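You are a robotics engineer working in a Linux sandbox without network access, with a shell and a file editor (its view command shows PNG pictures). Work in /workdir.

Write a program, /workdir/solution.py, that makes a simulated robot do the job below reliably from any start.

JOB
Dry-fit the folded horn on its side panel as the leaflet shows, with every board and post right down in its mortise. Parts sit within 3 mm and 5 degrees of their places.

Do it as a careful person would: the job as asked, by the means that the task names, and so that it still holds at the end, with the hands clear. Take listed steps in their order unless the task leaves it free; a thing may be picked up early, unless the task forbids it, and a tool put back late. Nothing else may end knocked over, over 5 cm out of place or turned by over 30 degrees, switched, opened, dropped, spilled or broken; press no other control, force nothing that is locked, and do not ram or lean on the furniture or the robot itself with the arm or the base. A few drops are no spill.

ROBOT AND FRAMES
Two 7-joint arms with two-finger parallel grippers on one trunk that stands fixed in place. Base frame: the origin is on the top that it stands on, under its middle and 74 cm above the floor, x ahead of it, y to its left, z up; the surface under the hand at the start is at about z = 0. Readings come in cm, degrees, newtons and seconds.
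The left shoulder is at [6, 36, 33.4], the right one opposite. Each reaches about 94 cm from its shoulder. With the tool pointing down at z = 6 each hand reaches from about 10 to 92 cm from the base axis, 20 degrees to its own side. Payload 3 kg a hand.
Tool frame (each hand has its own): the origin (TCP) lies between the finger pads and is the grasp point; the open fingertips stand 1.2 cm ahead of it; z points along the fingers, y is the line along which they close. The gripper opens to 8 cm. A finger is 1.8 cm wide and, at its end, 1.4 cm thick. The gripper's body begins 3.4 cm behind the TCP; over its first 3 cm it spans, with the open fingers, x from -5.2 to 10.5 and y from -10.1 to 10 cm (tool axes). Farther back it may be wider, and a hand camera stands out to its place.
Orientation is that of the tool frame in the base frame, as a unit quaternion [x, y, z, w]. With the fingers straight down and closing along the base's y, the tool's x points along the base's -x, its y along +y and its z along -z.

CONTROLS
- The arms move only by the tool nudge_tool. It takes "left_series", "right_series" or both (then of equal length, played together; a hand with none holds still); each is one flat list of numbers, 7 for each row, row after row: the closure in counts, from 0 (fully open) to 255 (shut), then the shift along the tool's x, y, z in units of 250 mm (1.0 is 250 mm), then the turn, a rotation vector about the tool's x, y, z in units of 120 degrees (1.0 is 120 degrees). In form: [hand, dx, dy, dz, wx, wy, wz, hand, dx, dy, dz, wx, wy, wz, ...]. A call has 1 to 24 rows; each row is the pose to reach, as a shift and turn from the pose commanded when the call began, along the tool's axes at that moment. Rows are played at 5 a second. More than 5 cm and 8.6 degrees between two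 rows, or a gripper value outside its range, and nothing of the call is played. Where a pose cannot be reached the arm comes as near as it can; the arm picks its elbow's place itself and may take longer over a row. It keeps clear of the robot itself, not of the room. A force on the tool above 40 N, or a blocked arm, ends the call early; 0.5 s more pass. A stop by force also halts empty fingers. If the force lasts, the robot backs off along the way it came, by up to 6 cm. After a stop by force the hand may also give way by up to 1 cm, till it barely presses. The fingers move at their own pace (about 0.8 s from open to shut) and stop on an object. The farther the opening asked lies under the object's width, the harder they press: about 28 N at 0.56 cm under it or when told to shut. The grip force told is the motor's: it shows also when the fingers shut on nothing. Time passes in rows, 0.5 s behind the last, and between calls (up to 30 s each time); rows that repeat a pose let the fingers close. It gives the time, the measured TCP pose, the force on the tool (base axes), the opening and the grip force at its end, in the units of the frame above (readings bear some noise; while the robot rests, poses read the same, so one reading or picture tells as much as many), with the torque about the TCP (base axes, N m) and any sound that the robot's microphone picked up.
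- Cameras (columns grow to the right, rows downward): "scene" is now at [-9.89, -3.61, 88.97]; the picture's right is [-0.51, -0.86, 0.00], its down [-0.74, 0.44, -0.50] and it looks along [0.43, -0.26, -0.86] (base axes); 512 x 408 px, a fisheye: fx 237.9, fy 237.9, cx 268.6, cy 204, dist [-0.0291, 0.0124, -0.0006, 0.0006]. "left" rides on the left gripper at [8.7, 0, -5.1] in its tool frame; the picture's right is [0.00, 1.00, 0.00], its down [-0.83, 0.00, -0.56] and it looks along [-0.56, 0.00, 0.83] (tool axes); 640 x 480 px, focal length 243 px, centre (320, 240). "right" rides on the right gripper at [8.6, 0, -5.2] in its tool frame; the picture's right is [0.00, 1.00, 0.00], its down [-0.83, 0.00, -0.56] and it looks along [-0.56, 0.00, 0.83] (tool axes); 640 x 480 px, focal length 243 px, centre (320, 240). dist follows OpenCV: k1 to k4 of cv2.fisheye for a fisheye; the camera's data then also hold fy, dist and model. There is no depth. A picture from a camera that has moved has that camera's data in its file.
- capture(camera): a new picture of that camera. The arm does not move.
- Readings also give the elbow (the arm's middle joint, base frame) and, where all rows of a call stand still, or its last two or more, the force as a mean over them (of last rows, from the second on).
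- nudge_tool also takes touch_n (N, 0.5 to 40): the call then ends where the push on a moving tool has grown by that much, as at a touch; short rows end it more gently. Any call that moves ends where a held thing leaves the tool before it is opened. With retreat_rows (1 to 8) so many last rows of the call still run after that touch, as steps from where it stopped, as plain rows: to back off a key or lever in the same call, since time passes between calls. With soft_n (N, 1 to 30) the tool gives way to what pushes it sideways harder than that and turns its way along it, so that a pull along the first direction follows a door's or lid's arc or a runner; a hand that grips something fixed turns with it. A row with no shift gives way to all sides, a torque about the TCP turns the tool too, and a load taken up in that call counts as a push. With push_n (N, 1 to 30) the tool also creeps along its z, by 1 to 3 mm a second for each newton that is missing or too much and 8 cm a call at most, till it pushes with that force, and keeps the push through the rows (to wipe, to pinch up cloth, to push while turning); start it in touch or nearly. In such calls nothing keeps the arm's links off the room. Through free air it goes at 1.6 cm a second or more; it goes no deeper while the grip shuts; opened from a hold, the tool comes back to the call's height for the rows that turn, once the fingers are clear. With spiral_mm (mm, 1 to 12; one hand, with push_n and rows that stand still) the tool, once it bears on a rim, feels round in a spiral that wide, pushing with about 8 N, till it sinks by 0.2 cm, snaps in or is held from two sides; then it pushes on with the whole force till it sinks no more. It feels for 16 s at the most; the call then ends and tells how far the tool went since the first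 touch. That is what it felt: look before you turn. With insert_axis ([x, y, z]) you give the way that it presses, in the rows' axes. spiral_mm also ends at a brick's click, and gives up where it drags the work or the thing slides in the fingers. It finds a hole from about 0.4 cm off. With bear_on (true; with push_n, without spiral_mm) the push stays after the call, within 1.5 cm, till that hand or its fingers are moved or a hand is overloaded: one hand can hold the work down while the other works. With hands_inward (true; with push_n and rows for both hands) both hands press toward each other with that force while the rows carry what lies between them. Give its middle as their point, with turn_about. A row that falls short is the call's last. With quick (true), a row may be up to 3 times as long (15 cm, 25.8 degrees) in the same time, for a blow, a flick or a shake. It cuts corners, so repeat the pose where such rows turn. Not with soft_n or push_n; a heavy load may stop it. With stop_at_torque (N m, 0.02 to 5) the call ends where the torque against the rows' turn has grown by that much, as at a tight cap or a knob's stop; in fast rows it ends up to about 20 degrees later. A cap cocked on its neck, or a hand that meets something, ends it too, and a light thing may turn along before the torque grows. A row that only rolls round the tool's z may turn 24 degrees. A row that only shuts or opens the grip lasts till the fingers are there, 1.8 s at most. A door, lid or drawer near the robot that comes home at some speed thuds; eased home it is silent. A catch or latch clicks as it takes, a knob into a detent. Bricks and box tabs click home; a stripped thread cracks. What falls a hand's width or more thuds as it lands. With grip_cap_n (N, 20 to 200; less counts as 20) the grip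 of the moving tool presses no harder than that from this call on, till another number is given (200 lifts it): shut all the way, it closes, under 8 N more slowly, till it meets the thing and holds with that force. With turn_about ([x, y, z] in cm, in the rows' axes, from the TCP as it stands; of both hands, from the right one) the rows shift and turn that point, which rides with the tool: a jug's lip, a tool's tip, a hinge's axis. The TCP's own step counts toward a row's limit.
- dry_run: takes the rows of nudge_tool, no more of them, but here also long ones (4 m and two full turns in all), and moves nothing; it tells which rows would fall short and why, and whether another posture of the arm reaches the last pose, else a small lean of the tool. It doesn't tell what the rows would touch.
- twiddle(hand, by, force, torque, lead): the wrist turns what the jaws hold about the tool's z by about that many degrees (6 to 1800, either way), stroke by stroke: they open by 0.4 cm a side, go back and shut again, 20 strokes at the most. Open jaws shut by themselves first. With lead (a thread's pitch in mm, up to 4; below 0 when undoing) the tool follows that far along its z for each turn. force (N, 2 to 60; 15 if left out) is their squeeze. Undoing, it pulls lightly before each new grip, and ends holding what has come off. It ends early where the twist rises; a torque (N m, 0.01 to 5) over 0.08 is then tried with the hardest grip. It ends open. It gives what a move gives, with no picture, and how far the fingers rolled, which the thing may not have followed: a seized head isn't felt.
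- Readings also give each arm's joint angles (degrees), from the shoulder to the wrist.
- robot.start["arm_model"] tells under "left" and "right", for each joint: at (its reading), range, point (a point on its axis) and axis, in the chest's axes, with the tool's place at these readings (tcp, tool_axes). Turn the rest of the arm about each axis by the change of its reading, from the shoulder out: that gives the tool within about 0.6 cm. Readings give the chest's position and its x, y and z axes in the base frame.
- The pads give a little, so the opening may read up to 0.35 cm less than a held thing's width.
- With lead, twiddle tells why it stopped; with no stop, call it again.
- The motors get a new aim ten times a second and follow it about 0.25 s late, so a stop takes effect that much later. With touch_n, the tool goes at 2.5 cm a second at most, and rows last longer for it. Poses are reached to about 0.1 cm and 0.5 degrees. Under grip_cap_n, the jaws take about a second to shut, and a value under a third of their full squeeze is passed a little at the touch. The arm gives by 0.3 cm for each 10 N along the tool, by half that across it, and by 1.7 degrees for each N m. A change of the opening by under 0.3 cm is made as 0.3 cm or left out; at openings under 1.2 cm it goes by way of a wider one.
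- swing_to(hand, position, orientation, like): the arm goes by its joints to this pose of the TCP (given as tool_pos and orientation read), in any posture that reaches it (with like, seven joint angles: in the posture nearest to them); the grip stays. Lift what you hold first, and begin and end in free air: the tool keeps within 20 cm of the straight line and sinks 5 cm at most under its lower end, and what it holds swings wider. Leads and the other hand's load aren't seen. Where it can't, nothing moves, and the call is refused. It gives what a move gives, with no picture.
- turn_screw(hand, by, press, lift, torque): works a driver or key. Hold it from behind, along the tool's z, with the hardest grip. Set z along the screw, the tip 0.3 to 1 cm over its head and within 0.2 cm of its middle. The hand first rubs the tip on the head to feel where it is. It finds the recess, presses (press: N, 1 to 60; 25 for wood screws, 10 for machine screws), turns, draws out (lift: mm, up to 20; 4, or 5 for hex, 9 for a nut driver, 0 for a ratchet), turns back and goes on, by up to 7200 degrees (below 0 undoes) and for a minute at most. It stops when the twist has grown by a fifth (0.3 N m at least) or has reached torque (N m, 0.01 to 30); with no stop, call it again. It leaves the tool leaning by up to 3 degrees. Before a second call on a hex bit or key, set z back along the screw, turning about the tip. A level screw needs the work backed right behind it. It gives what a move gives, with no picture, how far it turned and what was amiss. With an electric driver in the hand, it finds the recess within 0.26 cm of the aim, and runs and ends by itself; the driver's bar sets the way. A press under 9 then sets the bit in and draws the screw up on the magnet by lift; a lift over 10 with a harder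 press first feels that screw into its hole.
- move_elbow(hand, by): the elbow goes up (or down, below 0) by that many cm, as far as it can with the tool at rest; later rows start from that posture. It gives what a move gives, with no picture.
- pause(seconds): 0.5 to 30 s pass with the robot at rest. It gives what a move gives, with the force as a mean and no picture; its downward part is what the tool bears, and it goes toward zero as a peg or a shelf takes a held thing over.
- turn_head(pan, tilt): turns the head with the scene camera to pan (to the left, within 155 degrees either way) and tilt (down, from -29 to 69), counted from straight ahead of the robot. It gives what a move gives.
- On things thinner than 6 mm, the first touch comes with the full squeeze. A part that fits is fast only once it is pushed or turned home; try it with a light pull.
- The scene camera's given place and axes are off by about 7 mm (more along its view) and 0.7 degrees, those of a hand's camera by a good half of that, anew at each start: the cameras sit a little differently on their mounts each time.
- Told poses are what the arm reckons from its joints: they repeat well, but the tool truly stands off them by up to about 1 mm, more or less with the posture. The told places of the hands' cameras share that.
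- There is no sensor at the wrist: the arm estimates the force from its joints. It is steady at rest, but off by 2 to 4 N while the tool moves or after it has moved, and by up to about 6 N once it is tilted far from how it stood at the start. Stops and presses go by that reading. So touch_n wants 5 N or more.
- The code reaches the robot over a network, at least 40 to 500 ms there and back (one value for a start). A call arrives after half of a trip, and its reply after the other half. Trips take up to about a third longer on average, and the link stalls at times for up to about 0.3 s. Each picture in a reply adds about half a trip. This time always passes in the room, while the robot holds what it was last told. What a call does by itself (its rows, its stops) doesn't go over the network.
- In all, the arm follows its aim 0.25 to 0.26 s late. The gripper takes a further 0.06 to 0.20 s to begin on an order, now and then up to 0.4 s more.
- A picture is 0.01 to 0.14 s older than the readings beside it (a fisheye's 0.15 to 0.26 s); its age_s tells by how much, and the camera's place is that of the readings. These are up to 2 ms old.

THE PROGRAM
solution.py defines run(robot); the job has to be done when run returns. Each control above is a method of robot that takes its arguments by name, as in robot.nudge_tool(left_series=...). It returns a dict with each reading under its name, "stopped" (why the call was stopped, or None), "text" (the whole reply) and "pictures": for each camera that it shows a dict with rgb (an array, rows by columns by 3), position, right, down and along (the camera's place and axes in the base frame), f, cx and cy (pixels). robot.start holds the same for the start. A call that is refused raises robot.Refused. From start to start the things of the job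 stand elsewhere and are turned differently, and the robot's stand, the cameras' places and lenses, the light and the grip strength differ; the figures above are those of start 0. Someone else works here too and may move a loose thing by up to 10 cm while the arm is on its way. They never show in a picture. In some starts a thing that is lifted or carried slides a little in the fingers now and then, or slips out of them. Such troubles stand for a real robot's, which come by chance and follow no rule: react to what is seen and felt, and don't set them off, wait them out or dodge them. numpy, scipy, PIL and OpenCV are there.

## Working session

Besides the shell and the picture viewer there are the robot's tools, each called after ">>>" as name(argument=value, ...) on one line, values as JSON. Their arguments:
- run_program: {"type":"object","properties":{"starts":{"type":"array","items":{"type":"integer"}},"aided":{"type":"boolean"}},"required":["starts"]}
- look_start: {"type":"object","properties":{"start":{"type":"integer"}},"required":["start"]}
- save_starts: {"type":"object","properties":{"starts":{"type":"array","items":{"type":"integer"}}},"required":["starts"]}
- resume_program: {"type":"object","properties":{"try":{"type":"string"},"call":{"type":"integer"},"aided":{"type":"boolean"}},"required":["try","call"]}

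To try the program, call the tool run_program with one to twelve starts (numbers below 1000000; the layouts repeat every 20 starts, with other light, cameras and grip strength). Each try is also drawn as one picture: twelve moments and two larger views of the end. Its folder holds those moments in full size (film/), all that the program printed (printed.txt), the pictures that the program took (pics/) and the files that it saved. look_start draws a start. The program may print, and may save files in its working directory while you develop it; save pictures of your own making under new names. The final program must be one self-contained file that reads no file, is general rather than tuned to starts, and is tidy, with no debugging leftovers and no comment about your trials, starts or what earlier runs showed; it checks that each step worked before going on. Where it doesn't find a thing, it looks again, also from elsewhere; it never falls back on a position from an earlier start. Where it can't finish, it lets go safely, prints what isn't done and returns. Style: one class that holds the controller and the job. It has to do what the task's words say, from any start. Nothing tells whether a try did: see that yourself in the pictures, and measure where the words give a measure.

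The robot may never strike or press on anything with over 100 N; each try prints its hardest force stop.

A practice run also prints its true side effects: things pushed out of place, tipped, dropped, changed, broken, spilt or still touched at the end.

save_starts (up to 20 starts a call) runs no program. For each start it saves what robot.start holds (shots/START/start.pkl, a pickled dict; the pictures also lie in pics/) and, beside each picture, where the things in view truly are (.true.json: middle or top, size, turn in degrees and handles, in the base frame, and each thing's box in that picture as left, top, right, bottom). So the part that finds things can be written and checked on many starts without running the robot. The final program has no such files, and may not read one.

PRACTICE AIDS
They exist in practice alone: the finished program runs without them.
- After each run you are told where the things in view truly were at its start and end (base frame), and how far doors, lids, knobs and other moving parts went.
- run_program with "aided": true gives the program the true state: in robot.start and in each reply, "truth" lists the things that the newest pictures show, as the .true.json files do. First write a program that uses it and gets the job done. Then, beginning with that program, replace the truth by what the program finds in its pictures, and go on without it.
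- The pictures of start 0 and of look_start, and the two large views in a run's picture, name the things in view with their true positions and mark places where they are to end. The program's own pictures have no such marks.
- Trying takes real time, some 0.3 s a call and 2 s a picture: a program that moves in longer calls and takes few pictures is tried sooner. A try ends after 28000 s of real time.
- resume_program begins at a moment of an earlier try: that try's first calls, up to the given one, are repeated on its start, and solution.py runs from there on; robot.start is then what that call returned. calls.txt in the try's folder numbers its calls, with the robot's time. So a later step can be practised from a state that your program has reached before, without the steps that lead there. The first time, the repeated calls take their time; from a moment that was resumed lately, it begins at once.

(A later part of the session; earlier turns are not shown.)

```bash
cd /workdir/dev; sed -n 800,1130p sol.py
```

```text
            scores += self.support(view, face, np.roll(face, -1, 1)) @ weights / weights.sum() / len(views)
        return scores

    def post_guesses(self, views, edge, length, eye):
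        """Poses of a post that has this edge for a flank, and how well the colour fits at each."""
        spare = (HEIGHT - 2 * TENON - length) / 2
        aside = np.cross(edge[:3, 0], eye - edge[:3, 3])
        poses = [raised(edge @ frame(shift, pitch=90) @ inv(MIDDLE), way * POST_RADIUS / norm(aside), aside)
                 for shift in (-spare, 0, spare) for way in (-1, 1) if spare > -1]
        return poses, [self.coloured(views, "post", apply(pose, self.bulk("post", 0.8))).mean() for pose in poses]

    def rack_guesses(self, views):
        """Parts that may stand under the bright bars and orange spots which all views show at the height of the racks' tops."""
        middle, half, pitch = np.mean([view.eye[:2, 3] for view in views], 0), np.array([30.0, 18.0]), 0.12
        plane = frame(*middle, RACK_FLOOR + HEIGHT - 0.4)
        bars, spots = [], []
        for view in views:
            image, valid = self.flatten(view, view.camera @ inv(view.eye) @ plane, half, pitch)
            image = np.log(image + 8)
            bar = cv2.morphologyEx(image[..., :2].mean(2), cv2.MORPH_TOPHAT, cv2.getStructuringElement(cv2.MORPH_ELLIPSE, (15, 15)))
            spot = image[..., 0] - image[..., 2]
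            bars.append(np.where(valid, bar, np.inf))
            spots.append(np.where(valid, spot - np.median(spot[valid]), np.inf))
        for cues, threshold in ((bars, 0.1), (spots, 0.22)):
            mask = (np.min(cues, 0) > threshold) & (np.isfinite(cues).sum(0) > 1)
            mask = cv2.morphologyEx(mask.astype(np.uint8), cv2.MORPH_OPEN, np.ones((3, 3), np.uint8))
            for contour in cv2.findContours(mask, cv2.RETR_EXTERNAL, cv2.CHAIN_APPROX_NONE)[0]:
                points = contour[:, 0] * pitch - half + middle
                axes = np.linalg.svd(points - points.mean(0), full_matrices=False)[2]
                low, high = (points @ axes.T).min(0), (points @ axes.T).max(0)
                length, width = high - low
                pose = frame(*(low + high) / 2 @ axes, RACK_FLOOR, np.degrees(np.arctan2(axes[0, 1], axes[0, 0])))
                if cues is spots and length < 3.5 and width > 1.2:
                    yield "post", pose
                for name, full in LENGTHS.items():
                    if cues is bars and name != "post" and width < 1.6 and -1.0 < full - length < 4.5:
                        yield from ((name, pose @ frame(share * (full - length))) for share in (0, -0.5, 0.5))

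    def guesses(self, views):
        """Possible poses of the missing parts in views of one area, each with a score."""
        found = [(1.0, name, pose) for name, pose in self.rack_guesses(views)]
        for edge, length, eye in self.straight_edges(views):
            for name in self.missing():
                poses, scores = self.post_guesses(views, edge, length, eye) if name == "post" else self.board_guesses(views, name, edge, length)
                if len(poses) and max(scores) > 0.38:
                    found.append((max(scores), name, poses[np.argmax(scores)]))
        return found

    def has_room(self, part):
        points = apply(part.pose, self.bulk(part.name, 0.5))
        sunk = points[:, 2] < np.minimum(self.ground(points), 0) - 0.45
        return self.intrusion(points) < 4 and sunk.mean() < 0.15 and not self.hits(points, -0.1, part)

    def missing(self):
        return Counter(name for name, _ in STEPS) - Counter(part.name for part in self.parts)

    def look_around(self, hand, x, y, stations):
        self.engage(hand)
        self.opening[hand] = FULL_OPENING
        poses = [self.viewpoint(hand, x + forward, y + aside, z, 0, tilt) for forward, aside, z, tilt in stations]
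        return [self.prepare(self.look(hand)) for pose in poses if pose is not None and self.travel(hand, pose)]

    def take_stock(self, stations, x):
        """Find where every part is now: first where it was, then anywhere over the racks and the panel."""
        first, second = sorted(HANDS, key=self.parked.get)
        areas = [self.look_around(hand, x, np.sign(self.arms[hand].shoulder[1]) * y, stations)
                 for hand, y in ((first, 29), (first, 0), (second, 29))]
        self.find_parts([views for views in areas if len(views) > 1])

    @staticmethod
    def nearest_views(part, areas, count=4):
        middle = (part.pose @ MIDDLE)[:2, 3]
        return sorted(itertools.chain(*areas), key=lambda view: norm(view.eye[:2, 3] - middle))[:count]

    def find_parts(self, areas):
        """Keep the parts that the views show unmoved, and search the views for the others."""
        guesses, stayed = [], []
        for part in self.parts:
            views = self.nearest_views(part, areas)
            pose, share = self.locate(part, views, (0.2, 0.2, 0.15, 0.7, 0.5, 1.5))
            moved = numbers(inv(part.pose) @ pose @ frame(z=HEIGHT))[:4] - (0, 0, HEIGHT, 0)
            self.note("check", part.name, moved, share)
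            if share > 0.5 and not part.stray and (np.abs(moved) < (0.45, 0.4, 0.3, 3)).all():
                stayed.append(part)
            else:
                guesses.append((2.0, part.name, pose))
                if part.name != "post" and lean(part.pose) < 4.5:
                    guesses += self.tipped_guesses(views, part)
                self.last_feet[part.name] = part.pose[:2, 3]
        self.parts = stayed
        for views in areas if self.missing() else ():
            guesses += self.guesses(views)
        guesses = [Part(name, pose) for _, name, pose in sorted(guesses, key=lambda guess: -guess[0])]
        shares = {}
        for enough in (0.78, 0.78, 0.7, 0.62, 0.52):
            guesses = [guess for guess in guesses if guess.name in self.missing() and self.has_room(guess)]
            shares = {guess: share for guess, share in shares.items() if guess in guesses and share > 0.3}
            fresh = []
            for guess in guesses:
                rivals = [other for other in fresh if other.name == guess.name]
                if (guess not in shares and len(rivals) < 2 + 2 * self.missing()[guess.name]
                        and all(norm(((guess.pose - other.pose) @ MIDDLE)[:3, 3]) > 0.5 for other in rivals)):
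                    fresh.append(guess)
            for guess in fresh + list(shares):
                guess.pose, shares[guess] = self.locate(guess, self.nearest_views(guess, areas), (0.5, 0.5, 0.5, 3, 1.5, 4), (4, 3, 2))
            for guess in sorted(shares, key=shares.get, reverse=True):
                if shares[guess] > enough and guess.name in self.missing() and self.has_room(guess):
                    self.note("found", guess.name, numbers(guess.pose @ MIDDLE), shares[guess])
                    guess.doubtful = shares[guess] < 0.72
                    self.parts.append(self.settle(guess, self.nearest_views(guess, areas, 8)))
            guesses = [guess for guess in guesses if shares.get(guess, 1.0) > 0.3 and guess not in self.parts]

    def settle(self, part, views):
        """Turn a found part's frame the right way up, and tell whether it stands in its mortise, stands in a rack or has strayed.

        A part that has toppled points away from where its foot last was.
        """
        away = (part.pose @ MIDDLE)[:2, 3] - self.last_feet.get(part.name, 0.0)
        if (part.pose[2, 2] if lean(part.pose) < 60 else away @ part.pose[:2, 2]) < 0:
            part.pose = turned(part.pose, 0, 0, 0, 0, 0, 180)
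        if part.name == "post":
            x, y, z = part.pose[:3, 2]
            bearing, angle = np.degrees([np.arctan2(x, -y), np.arctan2(np.hypot(x, y), z)])
            part.pose = frame(*(part.pose @ MIDDLE)[:3, 3], bearing, 0, angle) @ inv(MIDDLE)
        if part.pose[2, 1] < 0:
            part.pose = turned(part.pose, 0, 0, 0, 180)
        if part.name == "baffle":
            self.find_opening(part, views)
        if lean(part.pose) < 4.5:
            x, y, z, yaw = numbers(part.pose @ frame(z=HEIGHT))[:4]
            part.pose = frame(x, y, z - HEIGHT, yaw * (part.name != "post"))
            for step, flip in itertools.product(self.open_steps(), self.flips(part)):
                seat = self.seat_pose(step) @ frame(yaw=flip)
                *shift, turn = np.abs(numbers(inv(seat) @ part.pose)[:4])
                if STEPS[step][0] == part.name and np.less(shift, (0.45, 0.45, 0.3)).all() and (turn < 3 or part.name == "post"):
                    part.pose, part.seat, part.stray = seat, step, False
                    break
            if abs(y) > PANEL_SIZE[1] / 2 + 5 and self.ground(part.pose[:3, 3]) > part.pose[2, 3] + 0.27:
                part.pose, part.stray = at_height(part.pose, RACK_FLOOR), False
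                if all(norm((slot.pose - part.pose)[:2, 3]) > 3 or slot.name != part.name for slot in self.slots):
                    self.slots.append(Part(part.name, part.pose))
        return part

    def inspect(self, part, hand, turn):
        """A standing part's pose and a view of it from above; it is looked at again from elsewhere if that shows too little."""
        for tilts, aside in (((25, 20, 15, 10, 0), 0.0), ((15, 25, 0), 3.0), ((15, 25, 0), -3.0)):
            tools = (aloft(self.panel[hand] @ part.pose @ frame(0, aside, 9) @ self.grasp_pose(turn, offset, tilt))
                     for offset in (0, 2, -2, 4, -4) for tilt in tilts)
            tool = next((tool for tool in tools if self.reachable(hand, tool)), None)
            if tool is not None and self.travel(hand, tool):
                view = self.look(hand)
                pose, share = self.locate(part, [view], (0.3, 0.3, 0.05, 1.0))
                self.note("inspect", part.name, hand, numbers(inv(part.pose) @ pose), share)
                if share > (0.4 if part.name == "post" else 0.5):
                    return pose, view
        raise Astray

    def upset(self, part, view):
        """Whether a standing part that this view should show well is gone from its place."""
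        eye = inv(part.pose) @ view.eye
        edges = self.part_edges(part.name, eye[:3, 3], self.neighbours(part, part.pose))
        return self.in_sight(view, eye, edges[:, :3]).sum() > 60 and self.locate(part, [view], (0.2, 0.2, 0.05, 0.7))[1] < 0.43

    def find_opening(self, part, views):
        """See at which end of the baffle the rim of its opening shows, if one of the views tells."""
        ring, clearest = self.circle(0, 0, 0, BAFFLE_HOLE[1], 32)[:, :3], 0.22
        for view in views:
            sight = (inv(part.pose @ MIDDLE) @ view.eye)[:3, 3]
            rims = np.array([apply(part.pose @ frame(end * BAFFLE_HOLE[0], np.sign(sight[1]) * THICKNESS / 2, HEIGHT / 2, roll=90), ring)
                             for end in (1, -1)])
            shown = ~self.out_of_sight(view, rims, part)
            if abs(sight[1]) > 0.4 * norm(sight) and shown.sum(1).min() >= 9:
                ahead, behind = (self.support(view, rims, np.roll(rims, -1, 1)) * shown).sum(1) / shown.sum(1)
                self.note("opening", shown.sum(1), ahead, behind)
                if max(ahead, behind) > 0.42 and abs(ahead - behind) > clearest:
                    part.opening, clearest = int(np.sign(ahead - behind)), abs(ahead - behind)

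    def face_baffle(self, part):
        """Look at the standing baffle's faces till its opening has been seen."""
        hand = min(HANDS, key=lambda hand: self.polar(hand, (self.panel[hand] @ part.pose)[:3, 3])[0])
        x, y, _, yaw = numbers(part.pose)[:4]
        inward = np.sign(-part.pose[:2, 1] @ (x, y))
        for side, (turn, distance, z) in itertools.product((inward, -inward), ((90, 5, 17), (60, 5, 17), (120, 5, 17), (30, 7, 18), (150, 7, 18))):
            pose = None if part.opening else self.viewpoint(hand, *apply(part.pose, (0, side * distance, 0))[:2], z, yaw - side * turn, 0)
            if pose is not None:
                self.engage(hand)
                self.opening[hand] = FULL_OPENING
                if self.travel(hand, pose):
                    self.find_opening(part, [self.prepare(self.look(hand))])

    def in_hand(self, part, hand, view, expected, spread, last=(0, 0), drops=()):
        """How a carried part has shifted and swung from where it is expected in the tool's frame, and the share of its edges found.

        last is the drop and the swing seen before, and drops are others to try.
        """
        others = self.neighbours(part, inv(self.panel[hand]) @ view.tool @ expected)

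        def cameras(p):
            return [inv(view.tool @ self.slid(expected, *p)) @ view.camera]

        def match(drop):
            camera = cameras((0, 0, drop, 0, last[1]))[0]
            edges = self.part_edges(part.name, camera[:3, 3])
            points, pixels, _, found = self.trace(view, camera, edges[edges[:, 2] > HEIGHT - TENON - 0.1], 4)
            misses = norm(pixels - self.project(view, camera, points), axis=1)
            return (found * np.exp(-misses / 3)).sum() / max(len(points), 25)

        fits = [self.fit([view], cameras, lambda eye: self.part_edges(part.name, eye, others), spread, (5, 3, 2),
                         np.array([0, 0, drop, 0, last[1]])) for drop in [last[0]] + sorted(drops, key=match)[-3:]]
        change, share = max(fits, key=lambda fit: fit[1] + 0.08 * (abs(fit[0][2] - last[0]) < 0.3) - (fit[0][2] > 0.4))
        self.note("in hand", change, share)
        return change, share

    @staticmethod
    def slid(pose, *change):
        """A part's pose in the tool after a change about the fingers: y is their closing line and z the part's height."""
        pinch = frame(*numbers(inv(pose) @ DOWN)[:4])
        return pose @ pinch @ frame(*change) @ inv(pinch)

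    # ---------------------------------------------------------------- planning

    @staticmethod
    def grasp_pose(turn, offset=0.0, tilt=0.0, depth=0.0):
        """The tool in a part's frame: `offset` from the middle toward the camera's side, which `tilt` raises."""
        return frame(z=HEIGHT - depth, yaw=turn) @ frame(-offset, pitch=tilt) @ DOWN

    @staticmethod
    def grips(name):
        """The turns and the offsets with which a part can be gripped by its top."""
        if name == "post":
            return range(0, 360, 30), [0]
        return (0, 180), [offset for offset in np.arange(-4, 4.1, 0.5) if abs(offset) <= LENGTHS[name] / 2 - SHOULDER + 0.25]

    @staticmethod
    @functools.cache
    def bulk(name, trim=0.0):
        """Points spread through a part, up to `trim` from its ends, its top and its foot."""
        half = max(LENGTHS[name] / 2 - trim, 0.3)
        return np.array(list(itertools.product(np.linspace(-half, half, 2 + int(half / 0.45)), (-0.3, 0.3),
                                               np.linspace(trim, HEIGHT - trim, 9))))

    @staticmethod
    def girth(name):
        return 2 * POST_RADIUS if name == "post" else THICKNESS

    @staticmethod
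    def ground(points):
        """The height of the bench, or of what is fixed to it, under each point (panel frame)."""
        return np.max([np.where((np.abs(points[..., :2] - middle) < half).all(-1), top, -PANEL_SIZE[2])
                       for middle, half, top in PLATFORMS], 0)

    def touches(self, points, part, margin):
        """Whether any of the points (panel frame) comes within the margin of a part."""
        local = apply(inv(part.pose), points)
        if part.name == "post":
            local[:, 0], local[:, 1] = norm(local[:, :2], axis=1) * 0.72, 0
        return any(((local > low) & (local < high)).all(1).any() for low, high in self.solids(part.name, margin))

    def hits(self, points, margin, but):
        return any(self.touches(points, part, margin) for part in self.parts if part is not but)

    def free_above(self, part, pose):
        """Whether the part can be lifted straight up from this pose, or lowered into it."""
        points, margin = apply(pose, self.bulk(part.name, 0.45)), 0.2 if lean(pose) > 50 else -0.03
        return not self.hits(np.vstack([points + (0, 0, lift) for lift in np.arange(0.6, 10, 1.1)]), margin, part)

    @staticmethod
    def fingers(opening):
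        return FINGERS + np.sign(FINGERS) * (0, opening / 2, 0)

    def gripper_fits(self, part, tool, opening, short=0.0):
        """Whether the gripper at this pose (panel frame) keeps off everything else; its fingers may stop `short` of their depth."""
        body, fingers = apply(tool, BODY), apply(tool @ frame(z=-short), self.fingers(opening))
        body = body[body[:, 2] < max(apply(other.pose, self.bulk(other.name))[:, 2].max() for other in self.parts) + 1]
        return not (self.hits(fingers, 0.06, part) or self.hits(body, 0.3, part)
                    or (fingers[:, 2] < self.ground(fingers)).any() or (body[:, 2] < self.ground(body) + 0.8).any())

    def room_to_open(self, part, pose, grasp):
        """The widest opening with which the gripper takes or leaves a part at this pose without touching anything."""
        if self.touches(apply(part.pose @ grasp, UNDERSIDE), part, 0.3):
            return None
        openings = (self.girth(part.name) + 2 * gap for gap in FINGER_GAPS)
        return next((opening for opening in openings if self.gripper_fits(part, pose @ grasp, opening)), None)

    def can_carry(self, hand, start, goal, load):
        """Whether the arm gets from start to goal with a load (points in the tool's frame), clear of both arms and the wall."""
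        path = self.route(hand, aloft(start), aloft(goal), load)
        swept = np.vstack([apply(pose, load) for pose in path])
        return (all(norm(swept[:, :2] - arm.shoulder, axis=1).min() > 12 for arm in self.arms.values())
                and self.intrusion(apply(inv(self.panel[hand]), swept)) < 1 and all(self.reachable(hand, pose) for pose in path[::4]))

    def plans(self, part, source, target, hands=HANDS, allowed=lambda grasp: True):
        """Ways to carry a part from source to target (panel frame), the most comfortable first."""
        name, ends = part.name, (source, target)
        if not all(self.free_above(part, pose) for pose in ends):
            return
        turns, offsets = self.grips(name)
        flips = turns if name == "post" or self.in_rack(target) else self.flips(part)

        @functools.cache
        def strain(hand, end, turn, offset, tilt):
            tool = self.panel[hand] @ ends[end] @ self.grasp_pose(turn, offset, tilt)
            radius = self.polar(hand, tool[:3, 3])[0]
            if not 27.5 - 0.25 * tilt < radius < 81:
                return np.inf
            sight = np.linspace((inv(self.panel[hand]) @ tool @ self.mount[hand])[:3, 3] - (0, 0, 2.7), ends[end][:3, 3] + (0, 0, TENON), 30)
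            blind = name == "post" and self.hits(sight, 0.5, part)
            return abs(self.wrist_roll(hand, tool)) / 150 + max(0, radius - 72) / 4 + 3 * blind

        @functools.cache
        def within_reach(hand, end, *how):
            tool = self.panel[hand] @ ends[end] @ self.grasp_pose(*how, 2.2)
            return self.reachable(hand, tool) and self.reachable(hand, aloft(tool))

        @functools.cache
        def opening(end, *how):
            grasp = self.grasp_pose(*how)
            return (end or allowed(grasp)) and self.room_to_open(part, ends[end], grasp)

        options = []
        for hand, turn, flip, offset, tilt in itertools.product(hands, turns, flips, offsets, (0, 10, 15, 20, 25)):
            ways = (0, turn, offset, tilt), (1, (turn + flip) % 360, offset, tilt)
            swing = abs((numbers(inv(source) @ target)[3] + flip + 180) % 360 - 180)
            cost = (sum(strain(hand, *way) for way in ways) + tilt / 6 + abs(offset) * (0.4 + LENGTHS[name] / 25)
                    + swing / 60 + 0.5 * self.parked[hand])
            if cost < np.inf:
                options += [(cost + 4 * (GRIP_DEPTHS[0] - depth), hand, flip, depth, ways) for depth in GRIP_DEPTHS]
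        for cost, hand, flip, depth, ways in sorted(options):
            if not all(within_reach(hand, *way) and opening(*way, depth) for way in ways):
                continue
            grasp, seat = self.grasp_pose(*ways[0][1:], depth), target @ frame(yaw=flip)
```

```bash
cd /workdir/dev; sed -n 1130,1460p sol.py
```

```text
            grasp, seat = self.grasp_pose(*ways[0][1:], depth), target @ frame(yaw=flip)
            if self.can_carry(hand, *(self.panel[hand] @ pose @ grasp for pose in (source, seat)), apply(inv(grasp), self.corners(name))):
                yield SimpleNamespace(hand=hand, grasp=grasp, turn=ways[0][1], depth=depth, seat=seat, cost=cost,
                                      openings=[opening(*way, depth) for way in ways],
                                      how=(ways[0][1], flip, *ways[0][2:], depth))

    @staticmethod
    def corners(name):
        half = max(LENGTHS[name] / 2, POST_RADIUS)
        return np.array([(x, 0, z) for x in np.linspace(-half, half, 5) for z in (0, HEIGHT)])

    @staticmethod
    def seat_pose(step):
        x, y, turn = STEPS[step][1]
        return frame(x, y, -TENON, turn)

    @staticmethod
    def in_rack(pose):
        return pose[2, 3] < (RACK_FLOOR - TENON) / 2

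    @staticmethod
    def flips(part):
        """The turns with which a part may go into its mortise."""
        return {1: (0,), -1: (180,), 0: ()}[part.opening] if part.name == "baffle" else (0, 180)

    def open_steps(self):
        return [step for step in range(len(STEPS)) if all(part.seat != step for part in self.parts)]

    def slots_for(self, name):
        """The racks' slots that are large enough for a part, the snuggest first."""
        return [slot.pose for slot in sorted(self.slots, key=lambda slot: LENGTHS[slot.name]) if LENGTHS[slot.name] >= LENGTHS[name]]

    def itinerary(self, step):
        """The part to take from a rack for this step and the moves that get it to its mortise, or None."""
        name, target = STEPS[step][0], self.seat_pose(step)
        waiting = [part for part in self.parts if part.name == name and part.seat is None and not part.stray]
        twins = [self.seat_pose(other) for other in self.open_steps() if other != step and STEPS[other][0] == name]
        choices = []
        for part in waiting:
            plan = next(self.plans(part, part.pose, target), None)
            if plan:
                rest = [next(self.plans(twin, twin.pose, seat), None)
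                        for twin, seat in zip([twin for twin in waiting if twin is not part], twins)]
                choices.append((plan.cost + sum(other.cost if other else 20 for other in rest), part, [plan]))
        for part, slot in itertools.product([] if choices else waiting, self.slots_for(name)):
            for first in itertools.islice(self.plans(part, part.pose, slot), 4):
                second = next(self.plans(part, first.seat, target), None)
                if second:
                    choices.append((first.cost + second.cost, part, [first, second]))
        return min(choices, key=lambda choice: choice[0])[1:] if choices else None

    # ---------------------------------------------------------------- handling

    def close_in(self, part, plan):
        """Slide the fingers over a part's top and shut them; tell whether they have it."""
        hand, pose = plan.hand, self.panel[plan.hand] @ part.pose
        tool, up = pose @ plan.grasp, pose[:3, 2]
        if (self.hover(hand, [raised(tool, plan.depth + back, up) for back in (7, 4, 2)])
                and self.move(hand, [raised(tool, plan.depth, up)], step=0.5, touch_n=10)):
            self.grip(hand, plan.openings[0])
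            if self.move(hand, [tool], step=0.5, touch_n=12):
                self.grip(hand, 0.0)
                if self.holds(hand, self.girth(part.name)):
                    return True
        self.withdraw(hand, plan.openings[0], up)
        return False

    def take_up(self, part, plan):
        """Note how the part sits in the shut fingers; for one from a rack, the rack's floor tells more than the picture."""
        hand, view = plan.hand, self.look(plan.hand)
        felt = inv(plan.grasp) if part.stray else inv(view.tool) @ self.panel[hand] @ part.pose
        spread, trust = ((0.1, 0.2, 0.4, 1.0, 2.0), (0, 1, 1, 1, 1)) if part.stray else ((0.05, 0.1, 0.1, 0.5, 0.3), (0, 1, 0, 1, 0))
        change, _ = self.in_hand(part, hand, view, felt, spread)
        felt, seen = self.slid(felt, *change * trust * (1, 1, 1, part.name != "post", 1)), self.slid(felt, *change)
        self.load = SimpleNamespace(part=part, hand=hand, felt=felt, seen=seen, pose=felt, drop=0.0, swing=0.0)

    def take(self, part, plan):
        """Grip a standing part."""
        self.engage(plan.hand)
        self.opening[plan.hand] = self.girth(part.name) + 2 * FINGER_GAPS[0]
        part.pose = at_height(self.inspect(part, plan.hand, plan.turn)[0], part.pose[2, 3])
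        if not self.close_in(part, plan):
            raise Astray
        self.take_up(part, plan)

    def held_pose(self):
        return inv(self.panel[self.load.hand]) @ self.tool(self.load.hand) @ self.load.pose

    def check_load(self):
        """See that the part is still in the fingers, and follow it where it has slid or swung."""
        load = self.load
        part, held = load.part, self.held_pose()
        if self.width(load.hand) < self.girth(part.name) / 2:
            part.pose, self.load = held, None
            raise Astray
        view = load.view = self.look(load.hand)
        (_, _, drop, _, swing), share = self.in_hand(part, load.hand, view, load.seen, (0.04, 0.03, 2.0, 0.2, 3.0),
                                                     (load.drop, load.swing), np.arange(-3.6, 0.1, 0.15))
        if part.name == "post" and self.out_of_sight(view, apply(held, [(0, 0, 1)]), part).any():
            swing = load.swing
        if share > 0.25:
            load.drop, load.swing = drop * (max(abs(drop), -load.drop) > 0.15), swing * (abs(swing) > 1.2)
            load.pose = self.slid(load.felt, 0, 0, load.drop, 0, load.swing)
        return swing * np.sign(load.pose[1, 1])

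    def sight_mortise(self, seat):
        """Where the hand has to take its load to meet this mortise, by the panel's edges in the last picture."""
        view, part, held, spot = self.load.view, self.load.part, inv(self.held_pose()), frame(*seat[:2, 3])

        def bare_edges(eye):
            edges = self.panel_edges(eye)
            points = edges[:, :3] + (0, 0, 0.1)
            covered = self.blocked(apply(held, eye), apply(held, points), self.solids(part.name, 0.3))
            return edges[~covered & ~self.out_of_sight(view, points, part)]

        def shift(p):
            return spot @ frame(*p) @ inv(spot)

        change, share = self.fit([view], lambda p: [inv(shift(p)) @ view.eye], bare_edges, (0.15, 0.15, 0.03, 0.1), (3, 2))
        self.note("mortise", change, share)
        return frame(*change[:2]) @ seat if share > 0.6 and not self.in_rack(seat) else seat

    def side_step(self, part, seat):
        """A shift that keeps the part off its neighbours on the way down to its seat."""
        points = apply(seat, self.bulk(part.name, 0.15))
        shifts = (0, 0, 0), (-0.7, 0, 0), (0.7, 0, 0), (0, 0.7, 0), (0, -0.7, 0)
        return next((shift for shift in shifts if not self.hits(points + shift, 0.55, part)), shifts[0])

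    def fly(self, goal, foot):
        """Lift the held part over everything else, carry it to the goal and lower it till its foot is near the panel."""
        load = self.load
        hand, outline = load.hand, apply(load.pose, self.corners(load.part.name))
        if not self.move(hand, [raised(self.aim[hand], 4.5)], step=0.6, rest=0):
            return False
        height = self.panel[hand][2, 3] + HEIGHT - TENON + SLIDE_ROOM + goal[2, 3] - foot
        over_start, over_goal = at_height(self.aim[hand], max(height, self.aim[hand][2, 3])), at_height(goal, height)
        rows = (self.rows(self.aim[hand], [over_start], 4.8) + [over_start]
                + self.rows(over_start, self.route(hand, over_start, over_goal, outline), 4.8, 8.3) + [over_goal]
                + self.rows(over_goal, [raised(goal, TENON + SLIDE_ROOM - 0.4)], 4.8))
        return self.cruise(hand, rows + rows[-1:])

    def bring(self, seat):
        """Take the held part to its seat, till its foot is just above the rim; returns the seat as it was seen from there."""
        load = self.load
        hand, panel = load.hand, self.panel[load.hand]
        aside = frame(*panel[:3, :3] @ self.side_step(load.part, seat))
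        for _ in range(3):
            arrived = self.fly(aside @ panel @ seat @ inv(load.pose), (panel @ seat)[2, 3])
            self.check_load()
            if arrived:
                break
        else:
            raise Unfinished(f"the way of the {load.part.name} is blocked")
        seat = self.sight_mortise(seat)
        for _ in range(3):
            tool = panel @ seat @ inv(load.pose)
            arrived = self.move(hand, [raised(aside @ tool, TENON + 0.9), raised(tool, TENON + 0.4)], step=0.5, touch_n=12)
            self.check_load()
            if arrived:
                break
        return seat

    def insert(self, seat):
        """Feel the tenon into its slot and press it home; returns how high its foot came to stand, or None.

        After a miss it is tried away from a close neighbour first, else the way that the part's swing points to.
        """
        load = self.load
        hand, in_rack, away = load.hand, self.in_rack(seat), np.sign(round(seat[:3, 0] @ self.side_step(load.part, seat), 1))
        seat, roomy, way = self.panel[hand] @ seat, in_rack and load.part.name != "post", 1
        for along, across in sorted(TRIALS, key=lambda trial: roomy and trial[0] != 0 and trial[1] == 0):
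            tool = seat @ frame(way * along, across) @ inv(load.pose)
            self.hover(hand, [raised(tool, TENON + 0.3)], step=0.3, rest=2)
            self.move(hand, [raised(tool, TENON + 0.15)])
            self.move(hand, [raised(tool, -0.45)], step=0.15, rest=3, touch_n=22)
            pitch = self.check_load()
            height = (inv(seat) @ self.tool(hand) @ load.pose)[2, 3]
            self.note("insert", way * along, across, numbers(inv(seat) @ self.tool(hand) @ load.pose), self.reading[hand + "_wrist_force"])
            if height < (0.4 if in_rack else 0.22):
                return height
            if (along, across) == TRIALS[0]:
                way = away or np.sign(pitch) or 1
            self.move(hand, [raised(self.tool(hand), TENON + 0.5)], step=0.3)
            self.check_load()
            if abs(load.swing) > 5 and not in_rack and not load.part.stray:
                break
        return None

    def withdraw(self, hand, opening, way=(0, 0, 1)):
        """Open the fingers where they are and draw them clear."""
        self.move(hand, [self.tool(hand)])
        self.grip(hand, opening)
        if self.load and self.load.hand == hand:
            self.load = None
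        self.move(hand, [raised(self.aim[hand], 4.5, way)], step=0.6, rest=0)
        self.move(hand, [aloft(raised(self.aim[hand], 3, way))], rest=0)

    def put(self, plan):
        """Set the held part into the plan's slot or mortise and see that it and its neighbours stand; if it won't go in, put it back."""
        part, hand = self.load.part, plan.hand
        self.note("plan", part.name, hand, plan.how)
        height = self.insert(self.bring(plan.seat))
        if height is None and (part.stray or self.insert(self.bring(part.pose)) is None):
            self.move(hand, [raised(self.aim[hand], -2 * TENON)], step=0.15, touch_n=10)
        self.withdraw(hand, plan.openings[1 if height is not None or part.stray else 0])
        if height is None:
            raise Astray
        in_rack = self.in_rack(plan.seat)
        part.pose, part.stray = raised(plan.seat, min(height, 0.0) * in_rack), False
        part.seat = None if in_rack else self.open_steps()[0]
        pose, view = self.inspect(part, hand, plan.turn)
        beside = [other for other in self.parts if other is not part and not other.stray and norm((other.pose - pose)[:2, 3]) < 16]
        if np.abs(numbers(inv(part.pose) @ pose)[:3]).max() > 0.45 or any(self.upset(other, view) for other in beside):
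            raise Astray

    # ---------------------------------------------------------------- strays

    def untried(self, part, how):
        """Whether this way of handling a part has not yet been tried often enough where it lies."""
        return sum(how == other and norm((pose - part.pose)[:3] @ MIDDLE[:, 3]) < 0.8 for other, pose in self.tried) < self.patience

    def targets(self, part):
        """Where a stray part can go: its mortise if its turn has come, or a rack."""
        step = self.open_steps()[0]
        return [self.seat_pose(step)] * (STEPS[step][0] == part.name) + self.slots_for(part.name)

    def carry(self, part, plan):
        self.take(part, plan)
        self.put(plan)

    def carries(self, part):
        """Ways to carry off a stray part that can be gripped by its top as it stands."""
        if lean(part.pose) < 50 and (part.name == "post" or part.pose[2, 1] < 0.08):
            for target in self.targets(part):
                for plan in itertools.islice(self.plans(part, part.pose, target), 12):
                    how = "take", plan.hand, plan.turn, round(plan.grasp[0, 3] / 2)
                    if self.untried(part, how):
                        yield how, functools.partial(self.carry, part, plan)

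    @staticmethod
    def pinch_spots(name):
        """Where a fallen part can be pinched: the fingertips' frame, the width, the side that is up, and how deep the fingers go.

        The side is a turn about the part's z: 0 for a part that lies flat, and 90 either way for a board that stands on its end.
        """
        tips, half = 0.1 - HornFitter.girth(name) / 2, LENGTHS[name] / 2
        if name == "post":
            return [(frame(0, 0, 1.9, roll) @ frame(y=tips, roll=-90) @ frame(z=0.9 * np.sin(np.radians(abs(roll))), yaw=270),
                     2 * POST_RADIUS, 0, 2 * POST_RADIUS) for roll in (0, 20, -20)]
        spots = [(frame(end * (half - 0.85), tips, HEIGHT / 2, roll=-90) @ frame(yaw=turn), HEIGHT - 2 * TENON, 0, THICKNESS)
                 for end in (1, -1) for turn in (0, 180)]
        if LENGTHS[name] < FULL_OPENING:
            spots.append((frame(0, tips, 1.9, roll=-90) @ frame(yaw=270), LENGTHS[name], 0, THICKNESS))
        return spots + [(frame(end * (half - 3.2), 0, 2.2, 0, 90 * end) @ frame(yaw=turn), THICKNESS, -90 * end, 3.2)
                        for end in (1, -1) for turn in (0, 180)]

    def pinches(self, part, pose):
        """Ways to pinch a part that has fallen to this pose, and to hold it up for the other hand."""
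        if not self.free_above(part, pose):
            return
        hands = sorted(HANDS, key=lambda hand: self.polar(hand, (self.panel[hand] @ pose)[:3, 3])[0])
        for flip, tilt, (spot, width, side, depth) in itertools.product((0, 180), (0, 12, -12, 24, -24), self.pinch_spots(part.name)):
            lying, opening = turned(pose, 0, 0, 0, 0, flip), min(FULL_OPENING, width + 1.0)
            grasp, up = spot @ frame(pitch=tilt) @ frame(z=1.2 + 0.9 * np.tan(np.radians(abs(tilt)))) @ DOWN, frame(yaw=side)[:3, 1]
            for hand in hands if lying[2, :3] @ up > 0.5 and self.gripper_fits(part, lying @ grasp, opening, 0.35) else ():
                tool, load = self.panel[hand] @ lying @ grasp, apply(inv(grasp), self.corners(part.name))
                for x, y in itertools.product((16, 11, 21), (10, 0)) if self.reachable(hand, tool) and self.reachable(hand, aloft(tool)) else ():
                    air = frame(self.panel[hand][0, 3] + x, y, HAND_OVER_HEIGHT, 180 * (hand == "right"), 0, 45) @ inv(MIDDLE @ frame(yaw=side))
                    if self.reachable(hand, air @ grasp) and self.can_carry(hand, tool, air @ grasp, load):
                        yield SimpleNamespace(hand=hand, lying=lying, grasp=grasp, width=width, opening=opening, up=up, depth=depth,
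                                              air=inv(self.panel[hand]) @ air, end=part.opening * (-1 if flip else 1))

    def handover(self, part, pose, pinch, hold):
        """A way for the other hand to take a part that is held up at this pose by this grasp, and to set it down; or None."""
        hand, giver = self.other(pinch.hand), KDTree(apply(hold, np.vstack([BODY, self.fingers(pinch.width)])))

        def apart(grasp):
            taker = apply(grasp, np.vstack([BODY[::3], self.fingers(self.girth(part.name) + 2)]))
            return giver.query(taker, distance_upper_bound=1.9)[0].min() > 1.9

        def allowed(grasp):
            return apart(grasp) and self.reachable(hand, self.panel[hand] @ pose @ raised(grasp, 10))

        turns, offsets = self.grips(part.name)
        if not any(apart(self.grasp_pose(turn, offset, 0, GRIP_DEPTHS[-1])) for turn in turns for offset in (offsets[0], offsets[-1])):
            return None
        plans = (next(self.plans(part, pose, target, [hand], allowed), None) for target in self.targets(part))
        return next(filter(None, plans), None)

    def passes(self, part, pose=None):
        """Ways to pinch a lying part up with one hand and pass it to the other, which sets it down upright."""
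        pose = part.pose if pose is None else pose
        for pinch in self.pinches(part, pose) if lean(pose) > 50 else ():
            how = "pinch", pinch.hand, *np.round((pinch.lying @ pinch.grasp)[:2, 3] / 3), *np.round((pinch.lying @ pinch.grasp)[:2, 0])
            known, part.opening = part.opening, pinch.end
            feasible = self.untried(part, how) and self.handover(part, pinch.air, pinch, pinch.grasp)
            part.opening = known
            if feasible:
                yield how, functools.partial(self.pass_on, part, pinch)

    def pass_on(self, part, pinch):
        """Pinch a part up, take it with the other hand and set it down; if that hand can't take it, it is laid down again."""
        self.pinch_up(part, pinch)
        plan = self.handover(part, part.pose, pinch, inv(self.load.pose))
        plan = plan and self.sight_pinched(plan) and self.handover(part, part.pose, pinch, inv(self.load.pose))
        if not (plan and self.take_over(part, pinch, plan)):
            self.park(self.other(pinch.hand))
            self.lay_down(part, pinch)
            raise Astray
        self.put(plan)

    def pinch_up(self, part, pinch):
        hand = pinch.hand
        self.note("pinch", part.name, hand, numbers(pinch.lying @ pinch.grasp @ DOWN))
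        self.engage(hand)
        self.opening[hand], part.pose, part.opening = FULL_OPENING, pinch.lying, pinch.end
        x, y, z = (part.pose @ pinch.grasp)[:3, 3]
        yaw = numbers(part.pose @ pinch.grasp @ DOWN)[3]
        poses = [self.viewpoint(hand, *apply(frame(x, y, yaw=yaw), (0, aside, 0))[:2], max(z + 10, 13), yaw, 10) for aside in (4, -4, 0)]
        views = [self.look(hand) for pose in poses if pose is not None and self.travel(hand, pose)]
        spread = (0.3, 0.01, 0.3, 0, 0, 1) if part.name == "post" else (0.3, 0.3, 0.3, 1.5, 1.5, 2)
        pose, share = self.locate(part, views, spread) if views else (part.pose, 0)
        self.note("near", numbers(inv(part.pose) @ pose), share)
        if share < 0.45:
            raise Astray
        part.pose = pinch.lying = pose
        tool, up = self.panel[hand] @ pose @ pinch.grasp, (self.panel[hand] @ pose)[:3, :3] @ pinch.up
        self.opening[hand] = pinch.opening
        above = raised(tool, pinch.depth + 0.7, up)
        self.travel(hand, at_height(above, self.aim[hand][2, 3]))
        if self.hover(hand, [above], step=0.5, rest=2, touch_n=10):
```

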